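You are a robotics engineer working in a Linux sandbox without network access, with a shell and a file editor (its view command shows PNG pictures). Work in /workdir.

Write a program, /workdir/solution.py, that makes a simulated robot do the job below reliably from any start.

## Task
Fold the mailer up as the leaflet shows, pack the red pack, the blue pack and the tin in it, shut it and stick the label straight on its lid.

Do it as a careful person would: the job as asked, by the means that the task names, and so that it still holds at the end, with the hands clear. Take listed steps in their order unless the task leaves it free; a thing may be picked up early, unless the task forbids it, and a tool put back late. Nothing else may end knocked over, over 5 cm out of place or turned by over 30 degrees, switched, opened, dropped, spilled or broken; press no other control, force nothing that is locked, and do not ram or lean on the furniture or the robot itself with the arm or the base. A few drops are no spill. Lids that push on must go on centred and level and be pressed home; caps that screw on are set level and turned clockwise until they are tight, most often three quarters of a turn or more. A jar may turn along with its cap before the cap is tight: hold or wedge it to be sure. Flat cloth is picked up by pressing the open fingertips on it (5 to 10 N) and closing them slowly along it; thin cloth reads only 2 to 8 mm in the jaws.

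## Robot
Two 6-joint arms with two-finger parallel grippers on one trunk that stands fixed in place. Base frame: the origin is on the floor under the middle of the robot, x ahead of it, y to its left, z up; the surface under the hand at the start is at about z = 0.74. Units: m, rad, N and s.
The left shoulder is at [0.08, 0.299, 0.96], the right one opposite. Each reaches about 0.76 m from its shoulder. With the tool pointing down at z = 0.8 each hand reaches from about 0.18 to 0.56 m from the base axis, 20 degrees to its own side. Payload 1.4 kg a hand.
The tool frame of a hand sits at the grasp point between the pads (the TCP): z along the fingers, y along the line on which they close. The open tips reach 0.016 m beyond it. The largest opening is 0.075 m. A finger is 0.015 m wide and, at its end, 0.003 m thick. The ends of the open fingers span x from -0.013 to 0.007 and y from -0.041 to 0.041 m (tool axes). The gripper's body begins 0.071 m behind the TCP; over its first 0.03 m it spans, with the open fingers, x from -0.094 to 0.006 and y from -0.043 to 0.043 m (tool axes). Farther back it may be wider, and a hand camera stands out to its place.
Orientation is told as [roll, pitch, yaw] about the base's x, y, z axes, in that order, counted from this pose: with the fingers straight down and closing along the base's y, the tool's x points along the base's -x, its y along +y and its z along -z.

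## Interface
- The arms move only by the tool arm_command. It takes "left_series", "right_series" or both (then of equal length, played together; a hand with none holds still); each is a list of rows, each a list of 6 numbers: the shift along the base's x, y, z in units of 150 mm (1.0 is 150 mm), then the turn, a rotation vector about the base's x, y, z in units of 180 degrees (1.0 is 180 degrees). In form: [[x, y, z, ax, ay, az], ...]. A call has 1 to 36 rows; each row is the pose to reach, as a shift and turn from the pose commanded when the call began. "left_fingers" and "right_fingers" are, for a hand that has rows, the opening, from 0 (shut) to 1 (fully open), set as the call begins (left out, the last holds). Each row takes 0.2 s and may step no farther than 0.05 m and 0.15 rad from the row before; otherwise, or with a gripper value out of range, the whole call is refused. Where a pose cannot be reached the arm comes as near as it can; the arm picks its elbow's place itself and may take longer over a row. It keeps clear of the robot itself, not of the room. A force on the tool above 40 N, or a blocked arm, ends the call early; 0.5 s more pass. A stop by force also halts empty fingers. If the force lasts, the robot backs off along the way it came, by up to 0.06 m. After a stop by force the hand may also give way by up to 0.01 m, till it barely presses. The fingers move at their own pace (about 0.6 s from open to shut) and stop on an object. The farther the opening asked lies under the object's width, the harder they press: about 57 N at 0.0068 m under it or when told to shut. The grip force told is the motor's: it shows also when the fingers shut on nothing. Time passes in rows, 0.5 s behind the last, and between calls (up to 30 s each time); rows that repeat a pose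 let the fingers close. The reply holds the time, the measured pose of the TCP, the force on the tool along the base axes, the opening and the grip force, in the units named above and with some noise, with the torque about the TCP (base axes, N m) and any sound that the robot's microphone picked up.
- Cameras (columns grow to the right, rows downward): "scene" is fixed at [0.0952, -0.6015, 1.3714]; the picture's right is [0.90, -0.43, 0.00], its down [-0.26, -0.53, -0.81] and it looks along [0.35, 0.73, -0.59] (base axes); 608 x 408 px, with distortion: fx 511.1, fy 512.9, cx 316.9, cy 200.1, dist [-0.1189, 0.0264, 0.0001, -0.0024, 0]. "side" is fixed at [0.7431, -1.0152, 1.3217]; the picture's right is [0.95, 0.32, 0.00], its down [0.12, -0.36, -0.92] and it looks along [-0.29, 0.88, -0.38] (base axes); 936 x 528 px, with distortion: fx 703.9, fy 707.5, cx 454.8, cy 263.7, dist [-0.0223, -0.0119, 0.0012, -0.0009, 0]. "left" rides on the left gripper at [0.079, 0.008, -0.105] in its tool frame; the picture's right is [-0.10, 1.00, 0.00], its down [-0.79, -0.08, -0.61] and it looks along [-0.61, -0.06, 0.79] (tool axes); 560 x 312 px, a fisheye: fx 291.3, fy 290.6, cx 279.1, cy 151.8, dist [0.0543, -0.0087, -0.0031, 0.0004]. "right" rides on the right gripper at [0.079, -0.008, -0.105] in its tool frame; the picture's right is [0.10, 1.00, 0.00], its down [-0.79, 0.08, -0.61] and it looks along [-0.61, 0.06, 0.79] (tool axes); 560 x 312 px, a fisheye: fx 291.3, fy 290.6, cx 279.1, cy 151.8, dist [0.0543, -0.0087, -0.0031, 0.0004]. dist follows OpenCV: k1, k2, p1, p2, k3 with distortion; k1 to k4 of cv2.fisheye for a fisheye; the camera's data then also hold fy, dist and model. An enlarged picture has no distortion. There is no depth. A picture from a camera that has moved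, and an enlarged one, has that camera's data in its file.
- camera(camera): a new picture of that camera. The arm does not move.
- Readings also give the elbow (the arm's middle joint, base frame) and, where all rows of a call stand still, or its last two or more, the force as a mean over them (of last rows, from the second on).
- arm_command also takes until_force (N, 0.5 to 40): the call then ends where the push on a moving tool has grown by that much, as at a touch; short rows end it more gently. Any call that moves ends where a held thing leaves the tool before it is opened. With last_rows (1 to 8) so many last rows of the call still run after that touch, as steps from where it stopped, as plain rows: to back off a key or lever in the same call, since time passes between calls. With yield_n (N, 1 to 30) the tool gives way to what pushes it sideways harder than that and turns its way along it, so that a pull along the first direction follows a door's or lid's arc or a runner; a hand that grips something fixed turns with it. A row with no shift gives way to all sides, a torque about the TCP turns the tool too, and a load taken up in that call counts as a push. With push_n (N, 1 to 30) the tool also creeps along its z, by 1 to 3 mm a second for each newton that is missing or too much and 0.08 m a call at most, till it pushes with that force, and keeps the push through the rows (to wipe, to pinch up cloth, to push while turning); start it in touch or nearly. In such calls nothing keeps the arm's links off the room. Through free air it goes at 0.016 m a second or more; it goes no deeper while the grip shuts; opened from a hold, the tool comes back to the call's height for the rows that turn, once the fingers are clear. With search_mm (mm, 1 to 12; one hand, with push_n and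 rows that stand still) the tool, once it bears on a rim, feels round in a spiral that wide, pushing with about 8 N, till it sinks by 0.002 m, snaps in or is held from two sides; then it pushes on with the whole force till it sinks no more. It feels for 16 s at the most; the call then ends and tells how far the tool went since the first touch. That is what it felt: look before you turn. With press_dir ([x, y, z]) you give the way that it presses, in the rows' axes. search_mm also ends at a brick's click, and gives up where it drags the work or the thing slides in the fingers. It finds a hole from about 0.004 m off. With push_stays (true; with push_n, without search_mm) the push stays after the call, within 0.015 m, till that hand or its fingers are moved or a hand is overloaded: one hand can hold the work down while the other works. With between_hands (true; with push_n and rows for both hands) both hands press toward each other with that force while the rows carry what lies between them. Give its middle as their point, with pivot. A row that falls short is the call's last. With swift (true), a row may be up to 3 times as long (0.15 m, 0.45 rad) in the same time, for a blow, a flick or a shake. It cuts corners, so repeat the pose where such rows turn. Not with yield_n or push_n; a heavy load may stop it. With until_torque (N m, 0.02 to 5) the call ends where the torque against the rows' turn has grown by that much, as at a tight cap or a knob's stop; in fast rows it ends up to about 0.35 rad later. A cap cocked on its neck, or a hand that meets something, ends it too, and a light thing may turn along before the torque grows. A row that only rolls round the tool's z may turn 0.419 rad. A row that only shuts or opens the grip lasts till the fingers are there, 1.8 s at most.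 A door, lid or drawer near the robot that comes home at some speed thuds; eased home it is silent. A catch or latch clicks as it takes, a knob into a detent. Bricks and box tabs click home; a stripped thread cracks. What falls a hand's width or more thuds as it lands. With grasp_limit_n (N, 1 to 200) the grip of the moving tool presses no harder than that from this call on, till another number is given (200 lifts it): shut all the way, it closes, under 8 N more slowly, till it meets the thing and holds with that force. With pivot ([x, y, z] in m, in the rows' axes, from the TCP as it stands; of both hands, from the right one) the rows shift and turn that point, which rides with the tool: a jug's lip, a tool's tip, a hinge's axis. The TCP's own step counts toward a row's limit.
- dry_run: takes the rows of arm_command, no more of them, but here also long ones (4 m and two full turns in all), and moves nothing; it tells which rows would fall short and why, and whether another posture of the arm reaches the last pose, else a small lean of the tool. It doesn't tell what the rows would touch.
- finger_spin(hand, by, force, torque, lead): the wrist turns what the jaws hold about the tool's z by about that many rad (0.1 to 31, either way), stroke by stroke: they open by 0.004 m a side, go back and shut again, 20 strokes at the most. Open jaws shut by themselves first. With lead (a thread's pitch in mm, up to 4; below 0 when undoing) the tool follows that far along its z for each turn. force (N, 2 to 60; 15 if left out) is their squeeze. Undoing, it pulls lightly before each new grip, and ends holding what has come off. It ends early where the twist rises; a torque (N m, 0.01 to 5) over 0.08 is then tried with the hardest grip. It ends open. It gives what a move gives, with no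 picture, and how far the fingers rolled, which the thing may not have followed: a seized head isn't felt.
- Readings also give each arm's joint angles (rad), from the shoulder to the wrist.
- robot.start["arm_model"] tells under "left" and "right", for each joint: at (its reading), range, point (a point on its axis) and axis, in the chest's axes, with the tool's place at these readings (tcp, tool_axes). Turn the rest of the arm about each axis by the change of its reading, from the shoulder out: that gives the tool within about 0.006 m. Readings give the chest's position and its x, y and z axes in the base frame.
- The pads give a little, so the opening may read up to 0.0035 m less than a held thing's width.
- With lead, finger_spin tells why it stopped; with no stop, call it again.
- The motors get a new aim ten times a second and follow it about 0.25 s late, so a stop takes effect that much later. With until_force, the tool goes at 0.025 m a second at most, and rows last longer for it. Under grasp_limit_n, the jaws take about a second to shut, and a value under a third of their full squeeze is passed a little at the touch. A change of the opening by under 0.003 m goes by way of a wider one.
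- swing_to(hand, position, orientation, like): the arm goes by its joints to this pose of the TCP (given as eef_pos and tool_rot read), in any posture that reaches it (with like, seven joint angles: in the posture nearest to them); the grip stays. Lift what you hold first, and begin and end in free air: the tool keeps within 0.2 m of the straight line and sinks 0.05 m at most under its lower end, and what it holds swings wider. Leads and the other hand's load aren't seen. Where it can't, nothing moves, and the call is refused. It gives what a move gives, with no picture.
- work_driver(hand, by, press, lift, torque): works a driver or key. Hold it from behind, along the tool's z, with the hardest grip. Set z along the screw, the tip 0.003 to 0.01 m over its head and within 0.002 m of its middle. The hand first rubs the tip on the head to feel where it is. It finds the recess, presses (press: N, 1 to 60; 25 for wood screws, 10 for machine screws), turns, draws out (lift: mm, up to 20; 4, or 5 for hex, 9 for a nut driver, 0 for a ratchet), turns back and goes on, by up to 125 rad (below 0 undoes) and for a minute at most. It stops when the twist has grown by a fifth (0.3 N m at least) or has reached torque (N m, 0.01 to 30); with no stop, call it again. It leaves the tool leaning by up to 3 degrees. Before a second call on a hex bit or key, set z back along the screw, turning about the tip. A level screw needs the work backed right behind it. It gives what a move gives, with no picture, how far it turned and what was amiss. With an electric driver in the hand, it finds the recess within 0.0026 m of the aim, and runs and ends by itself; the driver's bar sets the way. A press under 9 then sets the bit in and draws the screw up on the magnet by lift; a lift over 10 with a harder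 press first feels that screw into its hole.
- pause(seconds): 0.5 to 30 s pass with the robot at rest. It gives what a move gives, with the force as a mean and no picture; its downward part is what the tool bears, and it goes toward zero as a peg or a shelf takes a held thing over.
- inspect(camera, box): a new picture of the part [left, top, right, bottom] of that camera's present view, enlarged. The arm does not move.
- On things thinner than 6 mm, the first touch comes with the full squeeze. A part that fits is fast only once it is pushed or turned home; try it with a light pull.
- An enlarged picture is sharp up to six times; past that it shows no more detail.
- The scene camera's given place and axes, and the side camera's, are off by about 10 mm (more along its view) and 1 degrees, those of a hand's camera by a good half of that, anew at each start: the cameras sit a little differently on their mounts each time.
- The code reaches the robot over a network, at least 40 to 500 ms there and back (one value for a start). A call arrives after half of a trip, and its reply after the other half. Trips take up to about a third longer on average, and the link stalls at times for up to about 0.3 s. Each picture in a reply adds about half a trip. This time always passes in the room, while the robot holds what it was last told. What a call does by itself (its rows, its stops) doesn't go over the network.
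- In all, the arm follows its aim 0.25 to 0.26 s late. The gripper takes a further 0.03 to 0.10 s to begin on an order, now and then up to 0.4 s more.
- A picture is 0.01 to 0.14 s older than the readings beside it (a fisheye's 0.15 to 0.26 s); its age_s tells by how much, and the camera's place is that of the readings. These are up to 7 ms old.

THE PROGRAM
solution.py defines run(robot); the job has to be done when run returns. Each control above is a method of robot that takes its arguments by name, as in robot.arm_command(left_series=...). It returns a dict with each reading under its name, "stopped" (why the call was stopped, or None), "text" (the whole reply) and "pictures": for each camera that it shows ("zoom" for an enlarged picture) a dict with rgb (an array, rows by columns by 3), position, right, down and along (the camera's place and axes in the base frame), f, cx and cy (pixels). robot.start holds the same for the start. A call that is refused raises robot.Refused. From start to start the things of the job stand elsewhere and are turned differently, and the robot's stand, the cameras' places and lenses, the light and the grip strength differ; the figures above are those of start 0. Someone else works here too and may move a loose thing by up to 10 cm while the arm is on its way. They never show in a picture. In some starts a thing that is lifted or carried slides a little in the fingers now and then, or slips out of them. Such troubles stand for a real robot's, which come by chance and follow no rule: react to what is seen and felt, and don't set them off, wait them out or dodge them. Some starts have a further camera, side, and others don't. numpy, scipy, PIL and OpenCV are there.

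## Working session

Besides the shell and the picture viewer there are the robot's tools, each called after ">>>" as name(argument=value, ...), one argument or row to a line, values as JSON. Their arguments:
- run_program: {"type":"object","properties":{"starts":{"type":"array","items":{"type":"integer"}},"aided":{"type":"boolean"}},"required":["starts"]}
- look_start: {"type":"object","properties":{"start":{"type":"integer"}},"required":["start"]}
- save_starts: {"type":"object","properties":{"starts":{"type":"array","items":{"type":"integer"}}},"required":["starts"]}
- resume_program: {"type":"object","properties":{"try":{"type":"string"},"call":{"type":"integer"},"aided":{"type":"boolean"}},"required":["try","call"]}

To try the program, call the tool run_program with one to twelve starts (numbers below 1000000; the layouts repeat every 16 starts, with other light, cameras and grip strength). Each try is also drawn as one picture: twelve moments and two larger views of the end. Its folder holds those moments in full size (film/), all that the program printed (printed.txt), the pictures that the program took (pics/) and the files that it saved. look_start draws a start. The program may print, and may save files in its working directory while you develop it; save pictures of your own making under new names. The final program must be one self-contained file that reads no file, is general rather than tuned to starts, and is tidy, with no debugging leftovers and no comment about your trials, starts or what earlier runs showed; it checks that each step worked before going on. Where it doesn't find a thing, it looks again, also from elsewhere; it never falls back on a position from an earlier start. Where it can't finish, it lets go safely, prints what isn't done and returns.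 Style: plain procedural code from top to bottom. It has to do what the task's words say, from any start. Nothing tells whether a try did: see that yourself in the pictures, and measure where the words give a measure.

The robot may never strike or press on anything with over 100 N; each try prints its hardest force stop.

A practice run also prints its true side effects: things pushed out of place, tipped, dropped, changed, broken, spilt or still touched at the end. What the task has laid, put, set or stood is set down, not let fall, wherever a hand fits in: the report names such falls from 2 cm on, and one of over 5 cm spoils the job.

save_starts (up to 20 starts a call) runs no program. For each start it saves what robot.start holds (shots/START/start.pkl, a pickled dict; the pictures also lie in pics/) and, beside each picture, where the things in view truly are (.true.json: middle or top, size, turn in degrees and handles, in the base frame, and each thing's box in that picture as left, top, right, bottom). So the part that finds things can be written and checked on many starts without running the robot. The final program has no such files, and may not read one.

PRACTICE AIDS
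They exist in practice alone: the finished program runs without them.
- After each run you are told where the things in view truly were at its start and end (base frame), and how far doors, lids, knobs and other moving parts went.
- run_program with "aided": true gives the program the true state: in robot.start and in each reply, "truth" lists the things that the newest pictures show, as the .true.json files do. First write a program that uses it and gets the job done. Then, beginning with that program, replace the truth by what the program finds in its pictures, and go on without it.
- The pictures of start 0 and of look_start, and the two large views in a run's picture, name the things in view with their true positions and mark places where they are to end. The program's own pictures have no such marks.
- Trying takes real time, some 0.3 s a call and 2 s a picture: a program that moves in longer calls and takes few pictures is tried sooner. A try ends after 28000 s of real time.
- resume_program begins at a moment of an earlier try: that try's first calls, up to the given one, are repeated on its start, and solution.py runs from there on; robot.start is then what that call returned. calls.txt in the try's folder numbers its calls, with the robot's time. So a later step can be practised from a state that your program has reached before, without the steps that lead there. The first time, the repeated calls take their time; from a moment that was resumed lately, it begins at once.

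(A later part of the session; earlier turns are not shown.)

```bash
cd /workdir && cat src/e_wares.py src/e_xplan.py src/f_fold.py src/g_sides.py src/h_pack.py src/i_shut.py
```

```text
# ---------------------------------------------------------------- picking and placing

def grasp_on(name, lean, along=0):
    """A fingertip pose in a ware's frame."""
    return tipped(pose(DOWN, [along * (name != 'tin'), 0, 0.007 - SIZES[name][2] / 2]), lean)


def pick(name, styles):
    """Pick a ware up with the left hand in one of the styles (lean, shift from its middle), and return the grasp."""
    for _ in range(6):
        place = S['things'][name][0]
        turns = [pose(rz(yaw), [0, 0, 0]) for yaw in ((0, -30, 30, -60, 60, -90) if name == 'tin' else (0, 180))]
        spin, grasp = roomiest('left', [(spin, grasp_on(name, *style)) for style in styles for spin in turns],
                               lambda option: [raised(place @ option[0] @ option[1], z) for z in (0, 0.05)], 0.075)
        T = place @ spin @ grasp
        go('left', drawn_back(T, 0.05), 0.075)
        locate(name)
        change = between(place, S['things'][name][0])
        if np.linalg.norm(change[:3]) > 0.02 or abs(change[5]) > 0.4:
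            continue
        T = S['things'][name][0] @ spin @ grasp
        move({'left': [raised(T, 0.025), T]}, speed=0.07)
        settle(['left'], 0.002, 1)
        fingers({'left': 0}, grasp_limit_n=30)
        move({'left': [raised(T, 0.04)]})
        if holds(name):
            S['left']['load'] = np.c_[app(shift(TIP) @ inv(grasp), [[x, 0, 0.01] for x in (-0.022, 0.022)]), [0.025] * 2]
            del S['things'][name]
            return grasp
        fingers({'left': 0.075}, grasp_limit_n=200)
    raise Trouble(f'the {name} could not be picked up')


def holds(name):
    return abs(S['reply']['left_width'] - (0.05 if name == 'tin' else 0.043)) < 0.006


def put_aside(name, place):
    step('aside');print('   aside',name,place[:2,3])  #DEV
    half, grasp = S['things'][name][1], pick(name, [(lean, 0) for lean in (25, 35, 10, 42, -5)])
    T = roomiest('left', ([place @ pose(rz(yaw), [0, 0, 0]) @ grasp] for yaw in (0, 180)))[0]
    go('left', raised(T, 0.035))
    move({'left': [(T, -UP)]}, speed=0.06)
    fingers({'left': 0.065}, grasp_limit_n=200)
    S['left']['load'], S['things'][name] = np.zeros((0, 4)), (place, half)
    move({'left': [raised(T, 0.035)]})
# ---------------------------------------------------------------- choosing where the mailer stands
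# A stage is (the creases' angles, {hand: poses on the way to a place}, {hand: poses at that place}).
# All poses are given for the place where the mailer is now.

def outline_at(spots, angles):
    """The mailer's outline as balls, for spots (..., 3) of x, y and heading."""
    frames = np.array(list(panel_frames(np.eye(4), angles).values()))[RIM_PANEL[RIM_FREE][::4]]
    rim = np.einsum('nij,nj->ni', frames[:, :3, :3], RIM[RIM_FREE][::4]) + frames[:, :3, 3]
    places = lying(*np.moveaxis(spots, -1, 0))
    return rim @ np.swapaxes(places[..., :3, :3], -1, -2) + places[..., None, :3, 3], np.zeros(len(rim))


def slide_route(a, b, count):
    """Spots between two others, so that the blank turns about its own middle."""
    def middle(spots):
        return 0.065 * np.stack([np.cos(np.radians(spots[..., 2])), np.sin(np.radians(spots[..., 2])), 0 * spots[..., 2]], -1)
    route = np.linspace(a + middle(a), b + middle(b), count + 1, axis=-2)[..., 1:, :]
    return route - middle(route)


def stage_room(stage, spots, origin):
    """For each spot, the room that a stage has there and on the way from the origin, and the balls that it sweeps."""
    angles, ride, work = stage
    room, swept = [spots[:, 0] - S['edge'] - 0.03], [outline_at(slide_route(origin, spots, 5), angles)]
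    for hand, steps, route in ([(h, steps, slide_route(origin, spots, len(steps))) for h, steps in ride.items()]
                               + [(h, steps, spots[:, None]) for h, steps in work.items()]):
        q, spare = solve(hand, lying(*np.moveaxis(route, -1, 0)) @ inv(S['box']) @ [with_force(step)[0] for step in steps])
        middles, radii = arm_balls(hand, q, 0.03)
        swept.append((middles[..., 2 * len(FINGER):-10, :], radii[2 * len(FINGER):-10]))
        room += [0.1 * spare.min(1) + 0.004, block_gap(swept[-1], PEDESTAL).min(1) - 0.02]
    for block in [S['things'][name] for name in S['things'] if name not in WARES]:
        cramped = np.maximum(0, 0.02 - block_gap(outline_at(origin, angles), block)) * (np.ndim(origin) == 1)
        room.append((block_gap(swept[0], block) + np.linspace(cramped, 0, 5, axis=-1)).min(1) + 0.006)
        room += [block_gap(balls, block).min(1) - 0.004 for balls in swept[1:]]
    return np.min(room, 0), swept


def spot_grid(origin):
    headings = np.linspace(min(-30, origin[2]), max(30, origin[2]), 11)
    return np.array([origin] + [(x, y, a) for x in np.arange(max(0.27, S['edge'] + 0.05), 0.48, 0.025)
                                for y in np.arange(-0.1, 0.23, 0.025) for a in headings])


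def plan_places(stages, dislike=0):
    """A score, a spot for each stage (for the first, the present one) and all balls that are swept."""
    origin, least, toll, places, sweeps = spot_of(S['box']), 0.02, 0, [], []
    for stage in stages:
        spots = spot_grid(origin) if places else origin[None]
        room, swept = stage_room(stage, spots, origin)
        cost = 0.025 * np.linalg.norm((spots - origin) * [1, 1, 0.003], axis=1) + (dislike if places else 0)
        for name in set(WARES) & set(S['things']):
            cost += 0.003 * (np.min([block_gap(balls, S['things'][name]).min(1) for balls in swept], 0) < 0.012)
        best = np.argmax(np.minimum(room, 0.02) + 20 * np.minimum(room - 0.008, 0) - cost)
        origin, least, toll = spots[best], min(least, room[best]), toll + cost[best]
        places.append(origin)
        sweeps += [(middles[best], radii) for middles, radii in swept]
        if least < -0.008:
            return -np.inf, None, None
    return least - toll, places, sweeps


def best_plan(choices, dislike=0):
    """Of {choice: stages}, the best choice and its spots; the wares are moved out of its way."""
    plans = {choice: plan_places(stages, dislike) for choice, stages in choices.items()}
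    choice = max(plans, key=lambda choice: plans[choice][0])
    if plans[choice][1] is None:
        raise Trouble('there is no room to work on the mailer')
    print('   plan', STEP[0], choice, round(plans[choice][0] * 1000), *plans[choice][1])  #DEV
    make_way(plans[choice][2])
    return choice, plans[choice][1]


def make_way(sweeps):
    """Move the wares that lie where the mailer or the arms will pass toward the far left corner."""
    sweeps = sweeps + [outline_at(spot_of(S['box']), S['angles'])]
    for name in sorted(set(WARES) & set(S['things']), key=lambda name: -S['things'][name][0][0, 3]):
        half = S['things'][name][1]
        if min(block_gap(balls, S['things'][name]).min() for balls in sweeps[:-1]) > 0.008:
            continue

        def merit(place):
            hand = app(place, [[-0.02, 0, 0], [0.02, 0, 0]]), 0.045
            gaps = [block_gap(hand, block) - 0.02 * (n == 'wall') for n, block in S['things'].items() if n != name]
            gaps.append(0.54 - np.hypot(*(place[:2, 3] - S['left']['point'][0, :2])))
            return min(0.015, *gaps, *(block_gap(balls, (place, half)).min() for balls in sweeps)) + place[:2, 3] @ [0.01, 0.02]
        put_aside(name, max((shift([x, y, TABLE + half[2]]) for x in np.arange(S['edge'] + 0.07, 0.66, 0.02)
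                             for y in np.arange(0.14, 0.46, 0.02)), key=merit))
# ---------------------------------------------------------------- the front and back walls

def letter(side):
    return side[0].upper()


def floor_spots(side, *spots):
    return [at(side, u, v, 1.5)[:3, 3] for u, v in spots]


def stand_by(hand, goal=None):
    s = side_of(hand)
    y = s * min(0.3, 0.17 + max(s * S['box'][1, 3], -1 if goal is None else s * goal[1, 3] + 0.1))
    go(hand, pose(rx(-10 * s) @ ry(-5) @ rz(-60 * s) @ DOWN, [max(0.31, S['box'][0, 3] - 0.06), y, TABLE + 0.2]))


def ear_prys(side, wall):
    ear, u = f'{wall} ear {letter(side)}', 78 if wall == 'back' else -78
    return [pry_path(at(side, u, 143.8, -1.5, yaw, back, 7), ear, way(side, 0, -1, 0), 8, [{ear: a} for a in (4, 20, 38)])
            for yaw, back in ((0, -10), (0, -22), (0, 3), (180, 10), (180, 22), (180, -3))]


def lift_ear(hand, side, wall, work):
    """Pin the floor, and bend an ear up far enough for a finger to get under it."""
    step(wall + ' pry')  #DEV
    ear, path = f'{wall} ear {letter(side)}', roomiest(hand, ear_prys(side, wall))
    hold(other(hand), floor_spots(side, (-20, -75), (20, -75), (-20, -30)), path + work, way(side, 0, 4, 0))
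    if not lifted(side, wall):
        pry(hand, path)
        S['angles'][ear] = 16
    brace(other(hand), 0, 0)


def ear_grip(side, wall, wall_angle, ear_angle=45, slant=77, camera=1):
    ear, end = f'{wall} ear {letter(side)}', 1 if wall == 'back' else -1
    return gripping(side, ear, {wall: wall_angle, ear: ear_angle}, (end * 85, 119), 90 - end * (90 - slant), camera)


def wall_grip(side, wall, angle):
    ear, end = f'{wall} ear {letter(side)}', 1 if wall == 'back' else -1
    angles = {wall: angle, ear: np.interp(angle, [110, 150, 168], [0, -14, -26])}
    return raised(gripping(side, ear, angles, (end * 89, 123), 90 - end * 27, end), np.interp(angle, [100, 130], [0.012, 0]))


def scoop(hand, side, T):
    """Slip the lower finger under a slightly raised flap, and pinch it."""
    go(hand, shift(way(side, 0, 0.04, 0.002)) @ T, 0.028)
    settle([hand])
    move({hand: [T]}, speed=0.04)
    fingers({hand: 0})


def release(hand, opening=0.03, distance=0.035):
    fingers({hand: opening})
    move({hand: [drawn_back(aimed(hand), distance)]})


def carry(hand, poses, goal, force=0, **options):
    """Go through poses in the mailer's frame, while the hand's grip slides the mailer to a spot."""
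    route = lying(*slide_route(spot_of(S['box']), goal, len(poses)).T)
    move({hand: [(T, -force * UP) for T in route @ inv(S['box']) @ poses]}, **options)
    S['box'] = route[-1]


def lifted(side, wall):
    return S['angles'].get(f'{wall} ear {letter(side)}', 0) > 10


def first_work(hand, wall):
    return {hand: [ear_grip(hand, wall, 0)] + ([] if lifted(hand, wall) else ear_prys(hand, wall)[0][::3])}


def bring_round(next_wall):
    """Slide the blank about by its ears until it lies where a hand has room to begin on a wall."""
    for _ in range(5):
        spots, choices = spot_grid(spot_of(S['box'])), {}
        room = np.max([stage_room((S['angles'], {}, first_work(h, next_wall)), spots, spots)[0] for h in HANDS], 0)
        if room[0] > 0.002:
            return
        step('round')  #DEV
        for hand, side, wall in product(HANDS, HANDS, [w for w in ('back', 'front') if S['angles'].get(w, 0) < 10]):
            prying = [] if lifted(side, wall) else roomiest(hand, ear_prys(side, wall))[::3]
            for style in product((60, 90, 120), (1, -1)):
                grip = ear_grip(side, wall, 0, 45, *style)
                choices[hand, side, wall, style] = [(S['angles'], {}, {hand: [grip] + prying}),
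                                                    (S['angles'], {hand: [grip] * 2}, {})]
        dislike = 0.03 * (room < 0.018) + 0.0006 * np.maximum(0, np.abs(spots[:, 2]) - 20)
        (hand, side, wall, style), places = best_plan(choices, dislike)
        grip = ear_grip(side, wall, 0, 45, *style)
        lift_ear(hand, side, wall, [grip])
        scoop(hand, side, grip)
        let_go(other(hand))
        stand_by(other(hand), lying(*places[1]))
        carry(hand, [grip] * 8, places[1])
        release(hand)
        stand_by(hand)
        observe()


def wall_stages(hand, wall, next_work):
    second, angles = other(hand), [{**S['angles'], wall: a} for a in (0, 35, 120, 88)]
    rides = [[raised(ear_grip(hand, wall, a), z) for a, z in ((25, 0), (45, 0), (62, 0.012))],
             [wall_grip(second, wall, a) for a in (82, 101, 120)], [wall_grip(second, wall, a) for a in (112, 102, 92)]]
    taking, pressing = wall_grip(second, wall, 62), {hand: [back_press(hand)]} if wall == 'back' else {}
    return [(angles[0], {}, first_work(hand, wall)),
            (angles[1], {hand: rides[0]}, {hand: [drawn_back(rides[0][-1], 0.035)], second: [taking, drawn_back(taking, 0.035)]}),
            (angles[2], {second: rides[1]}, {second: [wall_grip(second, wall, a) for a in (135, 152)], **pressing}),
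            (angles[3], {second: rides[2]}, {**next_work, second: [drawn_back(rides[2][-1], 0.035), *next_work.get(second, [])]})]


def back_press(hand):
    return at(hand, -25, 45, 42, -25, 0, 28)


def take(hand, T, opening=0.045, distance=0.035):
    go(hand, drawn_back(T, distance), opening)
    move({hand: [T]}, speed=0.06)
    fingers({hand: 0})


def raise_wall(wall, next_work):
    """A wall is too short a lever for its stiff crease, so it is turned by its ears, first one and then the other.

    It is then pressed nearly flat on the floor, from where it springs back to upright."""
    bring_round(wall)
    step(wall + ' plan')  #DEV
    hand, places = best_plan({h: wall_stages(h, wall, next_work()) for h in HANDS})
    ear, second = f'{wall} ear {letter(hand)}', other(hand)
    lift_ear(hand, hand, wall, [ear_grip(hand, wall, 0)])
    step(wall + ' first')  #DEV
    scoop(hand, hand, ear_grip(hand, wall, 0))
    let_go(second, 0.05)
    stand_by(second)
    carry(hand, wall_stages(hand, wall, {})[1][1][hand], places[1], 1.5)
    tell('  turned ' + tip(hand), [wall])  #DEV
    S['angles'].update({wall: 62, ear: 45})
    step(wall + ' second')  #DEV
    take(second, wall_grip(second, wall, 62))
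    release(hand)
    stand_by(hand, lying(*places[2]))
    step(wall + ' over')  #DEV
    carry(second, wall_stages(hand, wall, {})[2][1][second], places[2], 2)
    mark('over' + wall)  #DEV
    finish_wall(hand, wall, places)


def finish_wall(hand, wall, places):
    second = other(hand)
    move({second: [(wall_grip(second, wall, a), -3 * UP) for a in (135, 152)]}, wait=20 * (wall == 'front'))
    tell('  over ' + tip(second), [wall])  #DEV
    S['angles'].update({wall: 140, f'{wall} ear {letter(hand)}': 0})
    if wall == 'back':
        go(hand, raised(back_press(hand), 0.05), 0)
        move({hand: [raised(back_press(hand), 0.015), (back_press(hand), -8 * UP)]}, speed=0.06, wait=25)
        look('scene');tell('  pressed ' + tip(hand) + tip(second))  #DEV
        let_go(hand, 0.05)
        stand_by(hand, lying(*places[3]))
    move({second: [wall_grip(second, wall, a) for a in (135, 120)]})
    S['angles'][wall] = 84
    step(wall + ' carry')  #DEV
    carry(second, wall_stages(hand, wall, {})[3][1][second], places[3])
    release(second)
    stand_by(second)
# ---------------------------------------------------------------- the ears and the side walls

EAR_LEANS = {
    'front': {-22: (45, -14, 8), 30: (45, -14, 8), 60: (45, -14, 8), 90: (55, -8, 8), 120: (60, -6, 16), 140: (60, -6, 24),
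              160: (60, 0, 36)},
    'back': {-22: (0, 2, 32), 30: (0, 2, 40), 60: (0, -14, 40), 90: (0, -38, 38), 120: (-30, -38, 20), 140: (-60, -38, 24),
             160: (-75, -38, 24)}}


def ear_path(hand, wall):
    ear, u = f'{wall} ear {letter(hand)}', 76 if wall == 'back' else -76
    return [against(hand, ear, {'front': 89, 'back': 89, ear: a}, (u, 127), lean, np.interp(a, [-22, 30, 90, 160], [0, 1.6, 0.9, 1.3]))
            for a, lean in EAR_LEANS[wall].items()]


def front_grip(hand, angle=90):
    """Jaws astride the front wall from above."""
    return carried('front', {'front': angle - 90}, 'floor') @ at(hand, -56.5, 44, 27, -90, 0, 35)


def wedge_path(hand):
    """The shut fingers get under the side wall and push it upright."""
    return [(at(hand, -10, v, w, 0, -22, out), way(hand, 0, *force))
            for v, w, out, force in ((232, 9, 32, (0, 0)), (200, 8, 34, (0, 0)), (192, 32, 35, (-0.5, 1.4)), (173, 60, 40, (-1, 1.2)),
                                     (148, 82, 42, (-1.3, 0.8)), (120, 93, 42, (-2, 0.5)))]


def roll_path(hand):
    """The open hand rolls over the wall's top: the inner finger takes the inner wall down, the outer one backs it."""
    return [(at(hand, -10, v, w, 0, -22, out) @ shift([0, 0.023 * side_of(hand), 0]), way(hand, 0, *force))
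            for v, w, out, force in ((92, 92, 40, (-3, 0)), (73, 84, 35, (-3.5, -2.5)), (61, 67, 24, (-2, -4)), (60, 44, 10, (0, -3)))]


def side_work(*hands):
    return {h: ear_path(h, 'front')[::6] + ear_path(h, 'back')[1::2] + wedge_path(h)[:3:2] + roll_path(h)[3:]
            for h in hands}


def fold_ear(hand, wall):
    step(wall + ' ear')  #DEV
    path = ear_path(hand, wall)
    go(hand, shift(way(hand, 0, 0.03, 0.005)) @ path[0][0], 0)
    move({hand: path}, speed=0.08, spin=0.8, wait=12)
    tell('  ear ' + tip(hand))  #DEV
    move({hand: [path[-2][0], raised(path[-3][0], 0.015), raised(path[-3][0], 0.055)]}, spin=0.9)
    S['angles'][f'{wall} ear {letter(hand)}'] = 92


def press_down(hand, force, sideways=0):
    move({hand: [(front_grip(hand), way(hand, 0, -sideways, -force))]})


def take_front(hand, place):
    """Take the mailer by its front wall and slide it to a place."""
    step('take')  #DEV
    T = front_grip(hand, S['angles']['front'])
    go(hand, raised(T, 0.045), 0.04)
    move({hand: [T]}, speed=0.07)
    settle([hand], 0.002, 1)
    fingers({hand: 0})
    S['angles']['front'] = 90
    carry(hand, [front_grip(hand)] * 4, place)
    tell('  carried ' + tip(hand))  #DEV


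def right_back(hand):
    """Nudge the back wall upright, so that its ears lie low."""
    step('nudge')  #DEV
    path = [against(hand, 'wing ' + letter(hand), {'back': a}, (180, 116), (-25, 0, 45))[0] for a in (64, 96, 78)]
    aside = shift(way(hand, 0, 0.035, 0))
    go(hand, aside @ path[0])
    move({hand: path[:2]}, wait=2)
    move({hand: [path[2], aside @ path[2]]})
    S['angles']['back'] = 86


def roll_side(hand):
    step('side wedge')  #DEV
    outer, top, inner = (f'{name} {letter(hand)}' for name in ('outer', 'top', 'inner'))
    holder, path = other(hand), wedge_path(hand)
    go(hand, path[0][0])
    tilt = nudge(np.r_[0, 0, 0, S['box'][:3, 0] * side_of(hand) * 0.1], at(holder, 0, 96, 0)[:3, 3])
    move({holder: [front_grip(holder), tilt @ front_grip(holder)]})
    tell('  tilted ' + tip(holder))  #DEV
    move({hand: path[1:2]}, speed=0.06)
    press_down(holder, 12, 2)
    tell('  before wedge ' + tip(hand))  #DEV
    move({hand: path[2:]})
    tell('  wedged ' + tip(hand))  #DEV
    S[hand]['opening'] = 0.046
    step('side roll')  #DEV
    move({hand: roll_path(hand)}, speed=0.06)
    tell('  roll ' + tip(hand), ['back', outer, top, inner])  #DEV
    S[hand]['opening'] = 0.034
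    move({hand: [(at(hand, -10, 84, 22, 0, -22), -3 * UP)]}, speed=0.05)
    tell('  down ' + tip(hand), [outer, top, inner])  #DEV
    move({hand: [(at(hand, -10, 86, 19, 0, -22), 0.5 * UP)]})
    S['sounds'] = []
    for opening in (0.0102, 0.0096, 0.009, 0.0099, 0.008):
        S[hand]['opening'] = opening
        move({hand: [at(hand, -10, 92.3, 24, 0, -22)] * 3 + [(at(hand, -10, 92.3, 14, 0, -22), -3 * UP)]}, speed=0.03)
        tell('  pinched %.1f ' % (S['reply'][hand + '_width'] * 1000) + tip(hand), [outer, top, inner])  #DEV
        S[hand]['opening'] = 0.014
        move({hand: [aimed(hand)] * 2 + [at(hand, -10, 91, 26, 0, -22)]}, speed=0.05)
        tell('  opened', [outer, top, inner])  #DEV
        if 'click' in ' '.join(S['sounds']):
            break
    S['angles'].update({outer: 90, top: 90, inner: 90})
    release(hand, 0.03, 0.06)
    tell('  released')  #DEV


def close_side(hand):
    step('side hold')  #DEV
    holder, grip = other(hand), front_grip(other(hand))
    places = best_plan({hand: [(S['angles'], {}, {holder: [grip]}), (S['angles'], {holder: [grip] * 2}, side_work(hand))]})[1]
    take_front(holder, places[1])
    press_down(holder, 8)
    observe()
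    fold_ear(hand, 'back')
    fold_ear(hand, 'front')
    mark('ears' + letter(hand))  #DEV
    finish_side(hand)


def finish_side(hand):
    holder = other(hand)
    right_back(hand)
    roll_side(hand)
    stand_by(hand)
    press_down(holder, 0)
    release(holder, 0.03, 0.05)
    stand_by(holder)
# ---------------------------------------------------------------- packing

BERTHS = {'tin': (15, 0), 'red pack': (8, -52), 'blue pack': (8, 52)}


def berth(name):
    """A ware's pose as it is set down; the packs tip a little, so that the fingers clear the side walls."""
    u, v = BERTHS[name]
    return S['box'] @ pose(rx(4 * np.sign(v)), [u / 1000, v / 1000, HALF * (1 + abs(np.sign(v))) + SIZES[name][2] / 2])


def pack_work():
    return {'left': [berth(name) @ grasp_on(name, 42) for name in WARES]}


def pack(name):
    step('pack')  #DEV
    grasp = pick(name, [(35, -0.006), (42, -0.004)] + [(25, -0.016)] * (name != 'tin'))
    T = berth(name) @ grasp
    go('left', raised(T, 0.075))
    move({'left': [raised(T, 0.035)]})
    settle(['left'])
    move({'left': [(T, -UP)]}, speed=0.05)
    tell('  set down %.1f ' % (1000 * S['reply']['left_width']) + tip('left'), [])  #DEV
    fingers({'left': SIZES[name][1] + 0.004}, grasp_limit_n=200)
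    S['left']['load'] = np.zeros((0, 4))
    move({'left': [T, shift(way('left', -0.015, -0.006 * np.sign(BERTHS[name][1]), 0.07)) @ T]})
# ---------------------------------------------------------------- shutting the lid

def wing_path(hand, start=0):
    """One finger of the open hand folds a wing over, so that the other comes to lie behind the lid."""
    wing, marks = 'wing ' + letter(hand), [start - 18, start + 25, 115, 138]
    path = [against(hand, wing, {wing: a, 'back': np.interp(a, marks, [min(S['angles']['back'], 91), 92.5, 92, 91]),
                                 'lid': np.interp(a, marks, [0, 7, 2, -2])}, (166, 123),
                    (np.interp(a, [0, 100], [70, 90]), np.interp(a, [0, 138], [-5, 0]), 42),
                    np.interp(a, marks, [0, 3.8 if start < 20 else 1.5, 2.2, 2.5]))
            for a in np.linspace(marks[0], marks[-1], 8)]
    return [(T @ shift([0, -0.03 * side_of(hand), 0]), force) for T, force in path]


def fold_wing(hand):
    step('wing')  #DEV
    path = wing_path(hand, S['angles'].get('wing ' + letter(hand), 0))
    go(hand, shift(way(hand, 0, 0.035, 0)) @ path[0][0], 0.058)
    move({hand: path}, speed=0.07, spin=0.8)
    tell('  wing ' + tip(hand), ['back', 'lid', 'wing ' + letter(hand)])  #DEV
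    S[hand]['opening'] = 0.0115
    move({hand: [at(hand, 52, 59, 108, 90, 0, 42)]}, speed=0.02, wait=16)
    look(hand);tell('  wing %.1f ' % (S['reply'][hand + '_width'] * 1000) + tip(hand), ['back', 'lid', 'wing ' + letter(hand)])  #DEV
    S[hand]['opening'] = 0.075
    move({hand: [aimed(hand), at(hand, 32, 62, 108, 90, 0, 42), at(hand, 32, 115, 125, 90, 0, 42)]})
    S['angles']['wing ' + letter(hand)] = 92


def tuck_grip(angle):
    return gripping('left', 'tuck', {'tuck': angle}, (252, 48), 62, -1)


def crease_tuck():
    step('crease')  #DEV
    take('left', tuck_grip(0))
    S['angles'].update(lid=4, tuck=76)
    move({'left': [tuck_grip(40), (tuck_grip(78), -UP)]}, spin=0.8)
    tell('  crease ' + tip('left'), ['back', 'lid', 'tuck'])  #DEV


def on_tuck(lid, tuck, push=0, drag=0):
    """The right hand's fingers on the tuck flap: their push bends it, and their friction draws the lid down."""
    T, force = against('right', 'tuck', {'lid': lid, 'tuck': tuck}, (259, -6), (-108, -43, 30), push)
    return T, force + drag * way('right', *ry(-90 - lid - tuck)[:, 0])


def on_lid(lid, force=0):
    return against('left', 'lid', {'lid': lid}, (200, 25), (0, -4, 32), force)


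K=['front','back', 'lid', 'tuck', 'wing L', 'wing R']  #DEV

def tuck_in():
    step('tuck')  #DEV
    go('right', raised(on_tuck(6, 76)[0], 0.015), 0)
    move({'right': [on_tuck(6, 76, 2)]}, speed=0.05)
    release('left', 0.016, 0.05)
    backing = against('left', 'back', {}, (92, 18), (-15, 3, 42))[0]
    go('left', shift(way('left', 0.02, 0.01, 0.01)) @ backing, 0)
    move({'left': [backing]})
    for state in ((5, 104, 5, 0), (17, 112, 4.7, 2.2), (34, 116, 4.5, 1.3), (50, 118, 4.3, 1.3), (67, 116, 3.8, 1.3)):
        move({'right': [on_tuck(*state)]}, speed=0.06)
        look('side');tell('  tuck ' + tip('left')+tip('right'), K)  #DEV
    snap(cam='side')  #DEV
    move({'right': [on_tuck(68, 110, 2, 1)], 'left': [shift(way('left', 0.008, 0, 0.045)) @ backing, on_lid(58), on_lid(70, 0.5)]})
    look('side');tell('  on lid ' + tip('left')+tip('right'), K)  #DEV
    move({'right': [shift(way('right', -0.03, 0.015, 0.025)) @ aimed('right')]})
    look('side');tell('  right off ' + tip('left'), K);snap(cam='side')  #DEV
    move({'left': [on_lid(90, 2), on_lid(90, 5)]}, speed=0.05, wait=15)
    look('side');tell('  pressed ' + tip('left'), K);snap(cam='side')  #DEV
    S['angles'].update(lid=90, tuck=90)
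    let_go('left', 0.04)
```

```bash
cd /workdir && cat dev/load.py log last_pics all16; ls tmp | head -100; ls runs | tail -20
```

```text
import glob,pickle,time,json,os,sys
for _f in sorted(glob.glob('/workdir/src/[a-z]_*.py')): exec(compile(open(_f).read(),_f,'exec'))
np.set_printoptions(precision=2,suppress=True,linewidth=170)
def save(f,a): cv2.imwrite(f,np.ascontiguousarray(a[...,::-1]) if a.ndim==3 else a)
def tile(ims,n):
    h=max(i.shape[0] for i in ims);w=max(i.shape[1] for i in ims)
    W=np.zeros((h*((len(ims)+n-1)//n),w*n,3),np.uint8)
    for k,i in enumerate(ims): W[k//n*h:k//n*h+i.shape[0],k%n*w:k%n*w+i.shape[1]]=i if i.ndim==3 else i[...,None]
    return W
NAMES={'front':'front wall','back':'back wall','lid':'lid','tuck':'tuck flap'}
for _n,_s in(('L','left'),('R','right')):
    for _k,_l in(('front ear','front ear'),('back ear','back ear'),('outer','outer wall'),('top','wall top'),('inner','inner wall'),('wing','lid wing')): NAMES[_k+' '+_n]=_s+' '+_l
def truth_state(tr):
    T={t['name']:t for t in tr or []}; m=T.get('mailer')
    ang={k:T['mailer '+v]['now'] for k,v in NAMES.items() if 'mailer '+v in T}
    if m is None: return None,ang
    a=m['yaw']+90;U=rz(a)[:,0]
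    for w,e in(('back',1),('front',-1)):
        for n,k in(('left',1),('right',-1)):
            for p in(w+' ear',)+(('lid wing',) if e>0 else()):
                t=T.get(f'mailer {n} {p}')
                if t and w not in ang: x=np.array(t['axis'])*k*e;ang[w]=np.degrees(np.arctan2(x[2],e*x@U))-(ang.get('lid',0) if 'wing' in p else 0)
    if 'outer L' in ang and 'outer R' in ang:
        d=np.subtract(T['mailer left outer wall']['pivot'],T['mailer right outer wall']['pivot']); a+=np.clip(wrap(np.degrees(np.arctan2(-d[0],d[1]))-a),-.4,.4)
    return lying(m['centre'][0],m['centre'][1],a),ang
def shot(i):
    T={}
    for f in glob.glob(f'/workdir/shots/{i}/pics/*.true.json'): T.update({t['name']:t for t in json.load(open(f))['things']})
    return pickle.load(open(f'/workdir/shots/{i}/start.pkl','rb')),T
def draw(p,box,ang,C=None,col=(0,255,0),img=None):
    im=p['rgb'].copy() if img is None else img; F=panel_frames(box,ang)
    for i,n in enumerate(PANELS):
        uv=project(p,app(F[n],RIM[RIM_PANEL==i]),C); uv=np.int32(uv[in_view(p,uv,0)]+.5); im[uv[:,1],uv[:,0]]=col
    return im
class Counter:
    def __init__(s,robot,n=0,start=None): s.r=robot;s.n=n;s.start=start or robot.start;s.Refused=robot.Refused;s.truth=robot.start.get('truth')
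    def __getattr__(s,k):
        def f(**kw):
            s.n+=1; r=getattr(s.r,k)(**kw); s.truth=r.get('truth') or s.truth
            ex={a:b for a,b in r.items() if not a.startswith(('left_','right_','chest','left joints','right joints')) and a not in('text','time','truth','pictures','taken') and b}
            if ex and k!='inspect': print('   [call %d]'%s.n,ex)
            return r
        return f
LOG=[];T0=time.time()
def mark(name):
    d={k:v for k,v in S.items() if k!='robot'}; pickle.dump((d,S['robot'].n,S['robot'].start),open(f'state_{name}.pkl','wb'))
    print(f"MARK {name} call {S['robot'].n} t={S['reply']['time']} real={time.time()-T0:.0f}",flush=True)
class Fake:
    start={};Refused=Exception
def restore(robot,run,name):
    d,n,start=pickle.load(open(glob.glob(f'/workdir/runs/{run}*/state_{name}.pkl')[0],'rb')); S.clear();S.update(d); S['robot']=Counter(robot or Fake,n,start)
    for h in HANDS: S[h].setdefault('push',np.zeros(3));S[h].setdefault('load',np.zeros((0,4)))
    S.setdefault('things',{});S.setdefault('sounds',[])
def tell(tag='',keys=None):
    M,a=truth_state(S['robot'].truth)
    m=[t for t in S['robot'].truth or [] if t['name']=='mailer']
    print(tag,'' if M is None else 'box d(%.0f %.0f %.1f) z%.0f tilt %s'%(*(app(inv(S['box']),M[:3,3])[:2]*1000),wrap(heading(M)-heading(S['box'])),m[0]['centre'][2]*1000,m[0]['tilt']),
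      {k:round(v) for k,v in a.items() if (abs(v)>0.6 if keys is None else k in keys)},flush=True)
def tip(h):
    B=inv(S['box']); return '%s at %s aim %s F %s'%(h[0],(app(B,where(h)[:3,3])*1000).round(1),(app(B,aimed(h)[:3,3])*1000).round(0),(B[:3,:3]@S['reply'][h+'_ft_force']).round(0))
FILM=[]
def snap(at=(0,0,30),rad=0.13,cam='scene',tag=''):
    p=dict(S['robot'].start['pictures'][cam]);p['pose']=camera_pose(p);P=app(S['box'],np.array(at)/1000)
    c=project(p,P); s=rad*p['f']/app(inv(p['pose']),P)[2]; H,W=p['rgb'].shape[:2]
    im=S['robot'].inspect(camera=cam,box=[int(max(0,c[0]-s)),int(max(0,c[1]-s)),int(min(W,c[0]+s)),int(min(H,c[1]+s))])['pictures']['zoom']['rgb']
    film(im,tag)
def film(im,tag=''):
    im=cv2.resize(im,(600,int(600*im.shape[0]/im.shape[1])),interpolation=cv2.INTER_AREA); cv2.putText(im,f'{len(FILM)} {tag}',(4,18),0,0.6,(255,0,0),2); FILM.append(im)
    k=(len(FILM)-1)//12; save(f'/workdir/tmp/film{k}.jpg',tile(FILM[12*k:],3))
def true_box():
    """dev: follow the box by truth, keeping the calibration's gauge"""
    M,a=truth_state(S['robot'].truth)
    if M is None: print('no truth');return
    if 'gauge' not in S: S['gauge']=S['box']@inv(M)
    S['box']=S['gauge']@M
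import threading
def watchdog(seconds):
    def bark(): print('WATCHDOG',flush=True); os._exit(3)
    t=threading.Timer(seconds,bark); t.daemon=True; t.start()
watchdog(globals().get('LIMIT',600))
def true_things(tr):
    for t in tr or []:
        if t['name'] in('red pack','blue pack','tin'): S['things'][t['name']]=(pose(rz(t['yaw']),t['centre']),np.array(t['size'])/2)
        if t['name']=='label' and 'feeder' not in S['things']: S['things']['feeder']=(pose(rz(wrap(t['yaw']+90,180)),t['centre'])@shift([.03,0,-.0375]),np.array([.072,.06,.039]))
def true_angles():
    S['angles'].update(truth_state(S['robot'].truth)[1])

WORST={};STEP=['']
def monitor():
    """dev: record the least clearances of all tracks"""
    plain=send
    def f(tracks,*a,**k):
        for h,t in tracks.items():
            t=np.array(t);c=clearances(h,t,S[h]['opening'],S['angles']);r=S[h]['range']
            c['room']=np.minimum(t-r[:,0],r[:,1]-t).min(1)*.0573
            bl=arm_balls(h,t,S[h]['opening']);bl=(bl[0][:,:-10],bl[1][:-10]);del c['things'],c['mailer'],c['table'],c['body']
            c.update({n:block_gap(bl,b) for n,b in dict(S['things'],mast=MAST).items() if STEP[0] not in('aside','pack')})
            for n in c:
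                key=(STEP[0]+" "+h[0],n);WORST[key]=min(WORST.get(key,99),c[n].min()*1000)
        return plain(tracks,*a,**k)
    globals()['send']=f
def step(name): STEP[0]=name
def worst():
    lim=dict(things=10,pedestal=3,partner=3,room=2)
    print('  tight:',' '.join(f'{k[0]}/{k[1]}={v:.0f}' for k,v in WORST.items() if v<lim.get(k[1],8)));WORST.clear()
class Ideal:
    Refused=Exception;truth=None;n=0
    def __init__(s,start): s.start=start;s.t=0
    def arm_command(s,**k):
        s.t+=.8+.2*len(k.get('left_series',k.get('right_series')));s.n+=1
        r=dict(s.start,stopped=None,time=round(s.t,1))
        for h in HANDS:
            T=chain(S[h],S[h]['aim'])[0];r[h+'_eef_pos']=T[:3,3];r[h+'_tool_rot']=Rotation.from_matrix(T[:3,:3]@DOWN).as_euler('xyz')
            r[h+'_joint angles']=np.insert(S[h]['aim'],2,0);r[h+'_ft_force']=-S[h]['push'];r[h+'_width']=S[h]['opening']
        return r
    def pause(s,seconds): s.t+=seconds;return S['reply']
def offline(box,layout=None):
    st,T=shot(layout or 0);begin(Ideal(st));S['box']=lying(*box) if box else truth_state(T.values())[0]
    for h in HANDS: S[h]['aim']=parked(h);S[h]['sent']=chain(S[h],S[h]['aim'])[0]
    if layout is not None: true_things(T.values())
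    g=globals();g['tell']=g['snap']=g['mark']=g['observe']=lambda *a,**k:None
BOXES=[(.35,.0,0),(.36,.12,-12),(.36,-.1,12),(.43,.1,10),(.43,-.08,-12),(.352,.043,16),(.38,0,-15)]
def observe(*a,**k):
    look('scene');tell('observe');true_box();true_angles()
def dev(robot,run,name):
    restore(robot,run,name);monitor()
def quiet(): print(' '*1500+'.')
def dev_shift(name,xy):
    P=S['things'][name][0];T=pose(rz(wrap(heading(P)+20,180)-20)@DOWN,[*P[:2,3],TABLE+.005]);G=pose(T[:3,:3],[*xy,TABLE+.005])
    go('left',raised(T,.04),.075);move({'left':[T]});fingers({'left':0});move({'left':[raised(T,.04),raised(G,.04),G]});fingers({'left':.07});move({'left':[raised(G,.05)]});P[:2,3]=xy
def locate(name):
    if isinstance(S['robot'],Ideal): return
    old=S['things'][name][0];look('left');true_things([t for t in S['robot'].truth if t['name']==name]);P,h=S['things'][name]
    if P is not old: P=S['gauge']@P;S['things'][name]=(pose(rz(heading(old)+(0 if name=='tin' else wrap(heading(P)-heading(old),180))),P[:3,3]),h)
EDGE=[.19,.19,.19,.17,.30,.20,.17,.27,.29,.29,.22,.23,.23,.34,.23,.23]
FOOT=[.66,.62,.66,.615,.78,.68,.615,.75,.76,.76,.68,.70,.70,.82,.72,.69]
WALL=[.49,.49,.49,.48,.52,.49,.49,.52,.50,.50,.50,.50,.495,.50,.51,.51]
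def true_room(i):
    true_things(shot(i)[1].values());S['things']['tin'][0][:3,:3]=np.eye(3);S['edge']=EDGE[i]
    S['things'].update(wall=(shift([.5,WALL[i]+.5,1]),np.array([1,.5,1])),leaflet=(shift([FOOT[i]+.2,.1,.8]),np.array([.2,.25,.15])))
#!/bin/bash
d=$(ls -d /workdir/runs/${2}* | tail -1); grep -v '^ *\.$' $d/printed.txt | tail -${1:-100} | sed "s/  */ /g; s/'//g; s/\[ /[/g; s/\. / /g; s/\.\]/]/g; s/front ear /fe/g; s/back ear /be/g; s/ tilt 0//; s/ z741//; s/: /:/g; s/,//g" | sed "s/feL:.. beL:.. outer L:90 top L:8. inner L:9.//; s/feR:.. beR:.. outer R:90 top R:8. inner R:9.//; s/{stopped.*left the tool.*/LEFT/" | sed "s,outer .:90 ,,g; s,top .:8. ,,g; s,inner .:9. ,,g; s,[fb]e[LR]:90 ,,g; s, z742,,"| cut -c1-230; date +%H:%M
#!/usr/bin/env python3
import cv2,glob,numpy as np,sys
cam,a,b=sys.argv[1],int(sys.argv[2]),int(sys.argv[3]);box=list(map(int,sys.argv[4:8]))
d=sorted(glob.glob('/workdir/runs/'+(sys.argv[8] if len(sys.argv)>8 else '')+'*'))[-1];f=sorted(glob.glob(d+f'/pics/*_{cam}.png'))[a:b or None];print([x.split('/')[-1] for x in f])
I=[cv2.imread(x) for x in f]
if box: I=[i[box[1]:box[3],box[0]:box[2]] for i in I]
I=[cv2.resize(i,(500,500*i.shape[0]//i.shape[1]),interpolation=cv2.INTER_CUBIC) for i in I]
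while len(I)%3: I.append(I[0]*0)
cv2.imwrite('/workdir/tmp/a.jpg',np.vstack([np.hstack(I[k:k+3]) for k in range(0,len(I),3)]))
#!/bin/bash
f=$1;shift;a=();b=();k=0;for i in "$@"; do if ((k%2)); then b+=($i); else a+=($i); fi; k=$((k+1)); done
(timeout 560 python3 $f ${a[@]} > tmp/o1.txt 2>&1 &  timeout 560 python3 $f ${b[@]} > tmp/o2.txt 2>&1; wait); cat tmp/o1.txt tmp/o2.txt | sed "s/  */ /g; s/'//g; s/ 0\./ ./g; s/\[ /[/g"
D12.pkl
a.jpg
a.png
b.png
d2.py
dry.pkl
dry.py
e3.py
ear.py
ear2.py
f1.py
f2.py
f3.py
film0.jpg
film1.jpg
geo.py
k.py
k2.py
o1.py
o1.txt
o2.py
o2.txt
o3.py
o4.py
ortho.png
ortho.py
p1.py
plans.jpg
plans.py
plans2.py
s.py
scenes0.png
scenes1.png
stiff.pkl
t.py
t1.py
v.py
w.py
046_start12
047_start12
048_start12
049_start12
050_start12
051_start12
052_start12
053_start12
054_start12
055_start12
056_start12
057_start12
058_start12
059_start12
060_start12
061_start12
062_start12
063_start12
064_start12
065_start12
```

```bash
cd /workdir && cat tmp/t1.py | head -30; echo ----; cat tmp/o4.py; echo ----; cat tmp/dry.py; echo ---; cat tmp/f2.py; ./log 30 063
```

```text
exec(open('/workdir/dev/load.py').read())
offline((.39,.0,0),12);true_room(12)
for n in WARES: del S['things'][n]
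del S['things']['feeder']
W=dict(front=90,back=91)
for s in 'LR': W.update({'front ear '+s:90,'back ear '+s:90,'outer '+s:90,'top '+s:90,'inner '+s:90,'wing '+s:90})
S['angles']=W
def tuck_grip(hand,lid,tuck,d,cam,spot=(252,50)):
    return gripping(hand,'tuck',{'lid':lid,'tuck':tuck},spot,d,cam)
B=[(0,0),(3,45),(3,90),(3,132),(50,85),(29,78)]
for d,cam in((68,-1),(76,-1),(82,-1),(70,1),(80,1)):
 print(d,cam)
 for x in(.39,.43,.47):
  for y in(-.1,-.04,.02):
    o=[]
    for a in(-25,-15,-5,5):
        S['box']=lying(x,y,a);P=[tuck_grip('left',*b,d,cam) for b in B];P=[drawn_back(P[0],.04)]+P+[drawn_back(P[-1],.04)];q,r=solve('left',P);c=clearances('left',q,.003,W)
        o.append('%5.2f@%d/%3d'%(r.min(),r.argmin(),1000*min(c['pedestal'].min(),c['table'].min())) if r.min()>-.05 else ' '*11)
    if ''.join(o).strip():print('  ',x,'%5.2f'%y,*o)
S['box']=lying(.41,-.04,0);S['right']['aim']=solve('right',front_grip('right'))[0];S['right']['opening']=.003
for a,leans in((120,[(45,-32,18),(30,-32,22),(20,-35,22),(45,-28,25)]),(158,[(45,-40,10),(45,-40,22),(30,-42,20),(15,-46,20),(60,-36,22),(0,-50,15)])):
  for lean in leans:
    A={**W,'wing L':a};T=against('left','wing L',A,(166,124),lean)[0];q,r=solve('left',T);print(a,lean,r.round(2),{k:round(1000*v) for k,v in clearances('left',q,0,A).items()})
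----
exec(open('/workdir/tmp/o2.py').read().split("if __name__")[0])
BX=[(.40,.02,7),(.42,.0,0),(.40,.04,8)]
W=dict(front=90,back=90)
for s in 'LR': W.update({'front ear '+s:90,'back ear '+s:90,'outer '+s:90,'top '+s:90,'inner '+s:90,'wing '+s:93})
for ys in(range(-120,-30,15),range(-30,31,15),range(45,136,15)):
  g=(ys,range(-70,21,6),range(0,56,8))
  optimise([('tuck',{**W,'lid':l,'tuck':t},(260,0)) for l,t in((5,76),(10,110),(40,118),(67,118))],g)
----
exec(open('/workdir/solution.py').read())
def dev(robot,a,b):
    restore(None,a,b);S['robot']=Ideal(S['robot'].start);monitor()
quiet=look=true_box=tell=snap=mark=observe=film=lambda *a,**k:None
holds=lambda n:True
run(None);print('sim time',round(S['robot'].t))
---
exec(open('/workdir/dev/load.py').read())
holds=lambda n:True
monitor()
for i in map(int,sys.argv[1:]):
    print('LAYOUT',i);offline(None,i);true_room(i);t=time.time()
    try: raise_wall('back',lambda:first_work('left','front'));raise_wall('front',dict)
    except Trouble as e: print('TROUBLE',STEP,e)
    worst();print('  sim',round(S['robot'].t),'cpu',round(time.time()-t))
 carried l at [-59.3 44.8 26.8] aim [-56 44 27] F [-1 1 -0] box d(-4 2 0.8) {front:91 back:87 wing L:1 inner R:99}
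observe box d(-3 0 0.8) {front:91 back:87 wing L:1 inner R:99}
 wing r at [54 -58.8 109.1] aim [56 -60 110] F [-3 -1 -1] box d(-2 3 0.8) {lid:-3 wing R:135 back:91}
 wing 8.8 r at [54.9 -58.2 110.2] aim [52 -59 108] F [2 -0 0] box d(-2 3 0.8) {lid:3 wing R:168 back:88}
observe box d(-2 2 0.9) {wing L:1 wing R:96 back:88}
 carried r at [-56 -42.6 27.3] aim [-57 -44 27] F [1 1 1] box d(-2 7 2.0) {front:90 back:88 wing R:96}
observe box d(-1 6 1.0) tilt 1 {front:90 back:88 wing R:96}
 wing l at [54 59.4 109.8] aim [56 60 110] F [-4 1 -1] box d(-2 3 0.6) {lid:-4 wing L:133 back:91}
 wing 8.9 l at [49.8 58.2 105.3] aim [52 59 108] F [3 0 0] box d(-2 3 0.6) {lid:2 wing L:169 back:91}
observe box d(-2 3 0.3) {front:89 wing L:97 back:91}
 crease l at [16.1 48.7 171.8] aim [18 48 170] F [-1 2 4] box d(-2 3 0.9) {lid:5 tuck:76 back:91}
observe box d(-2 3 0.9) {front:90 lid:5 tuck:76 wing L:97 wing R:96 back:91}
MARK creased call 314 t=684.0 real=185
 tuck r at [11.7 -3 173.4] aim [14 -3 175] F [0 -1 4] box d(-0 4 0.6) {back:91 lid:7 tuck:74 wing L:96 wing R:96}
 tuck l at [61.4 14.1 147.6] aim [56 11 148] F [4 1 0]r at [15.4 -2.6 171.5] aim [15 -3 164] F [1 -1 6] box d(-0 4 0.6) {back:91 lid:6 tuck:80 wing L:96 wing R:96}
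 tuck l at [60 13.8 145.7] aim [56 11 148] F [4 -0 0]r at [19.5 -3.2 162.9] aim [18 -3 152] F [-1 -2 7] box d(-0 4 0.6) {back:91 lid:4 tuck:103 wing L:96 wing R:96}
 tuck l at [39.5 10.5 141.6] aim [37 11 146] F [6 0 1]r at [3.2 -3.6 151.7] aim [-1 -3 142] F [-0 -2 5] box d(-0 4 0.6) {front:90 back:91 lid:15 tuck:112 wing L:96 wing R:96}
 tuck l at [13.6 9.5 129.9] aim [12 11 137] F [6 0 1]r at [-23.7 -3.7 129.9] aim [-24 -3 123] F [-2 -1 4] box d(-0 4 0.6) {front:90 back:91 lid:34 tuck:115 wing L:96 wing R:96}
 tuck l at [-7.6 9.6 115.8] aim [-10 11 119] F [3 -0 2]r at [-41.4 -8.9 90.2] aim [-42 -3 96] F [-2 -0 0] box d(12 7 6.6) {front:90 back:91 lid:55 tuck:98 wing L:96 wing R:96}
 tuck l at [-20.3 9.9 93.9] aim [-27 11 94] F [1 -1 2]r at [-43.8 -8.1 63.2] aim [-51 -3 64] F [-1 1 2] box d(18 9 9.6) {front:90 lid:70 tuck:89 wing L:96 wing R:96 back:91}
 left off l at [-21.4 10.1 93 ] aim [-27 11 94] F [1 1 1] box d(17 9 9.6) {front:90 back:91 lid:71 tuck:64 wing L:96 wing R:96}
 pressed l at [-23.5 6.6 86.7] aim [-34 11 59] F [1 6 15] box d(17 5 9.6) {front:90 back:91 lid:74 tuck:64 wing L:97 wing R:96}
 pressed l at [-24.1 6.3 85.8] aim [-34 11 59] F [-1 5 17] box d(17 5 9.6) {front:90 back:91 lid:74 tuck:64 wing L:102 wing R:96}
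observe box d(-4 13 5.4) {tuck:64 wing L:97 wing R:96 back:136 front:89}
observe box d(-2 3 0.6) {lid:45 tuck:64 wing L:97 wing R:96 back:91}
MARK shut call 348 t=741.0 real=297
 tight:tuck r/partner=-0 tuck l/partner=-7
04:02
```

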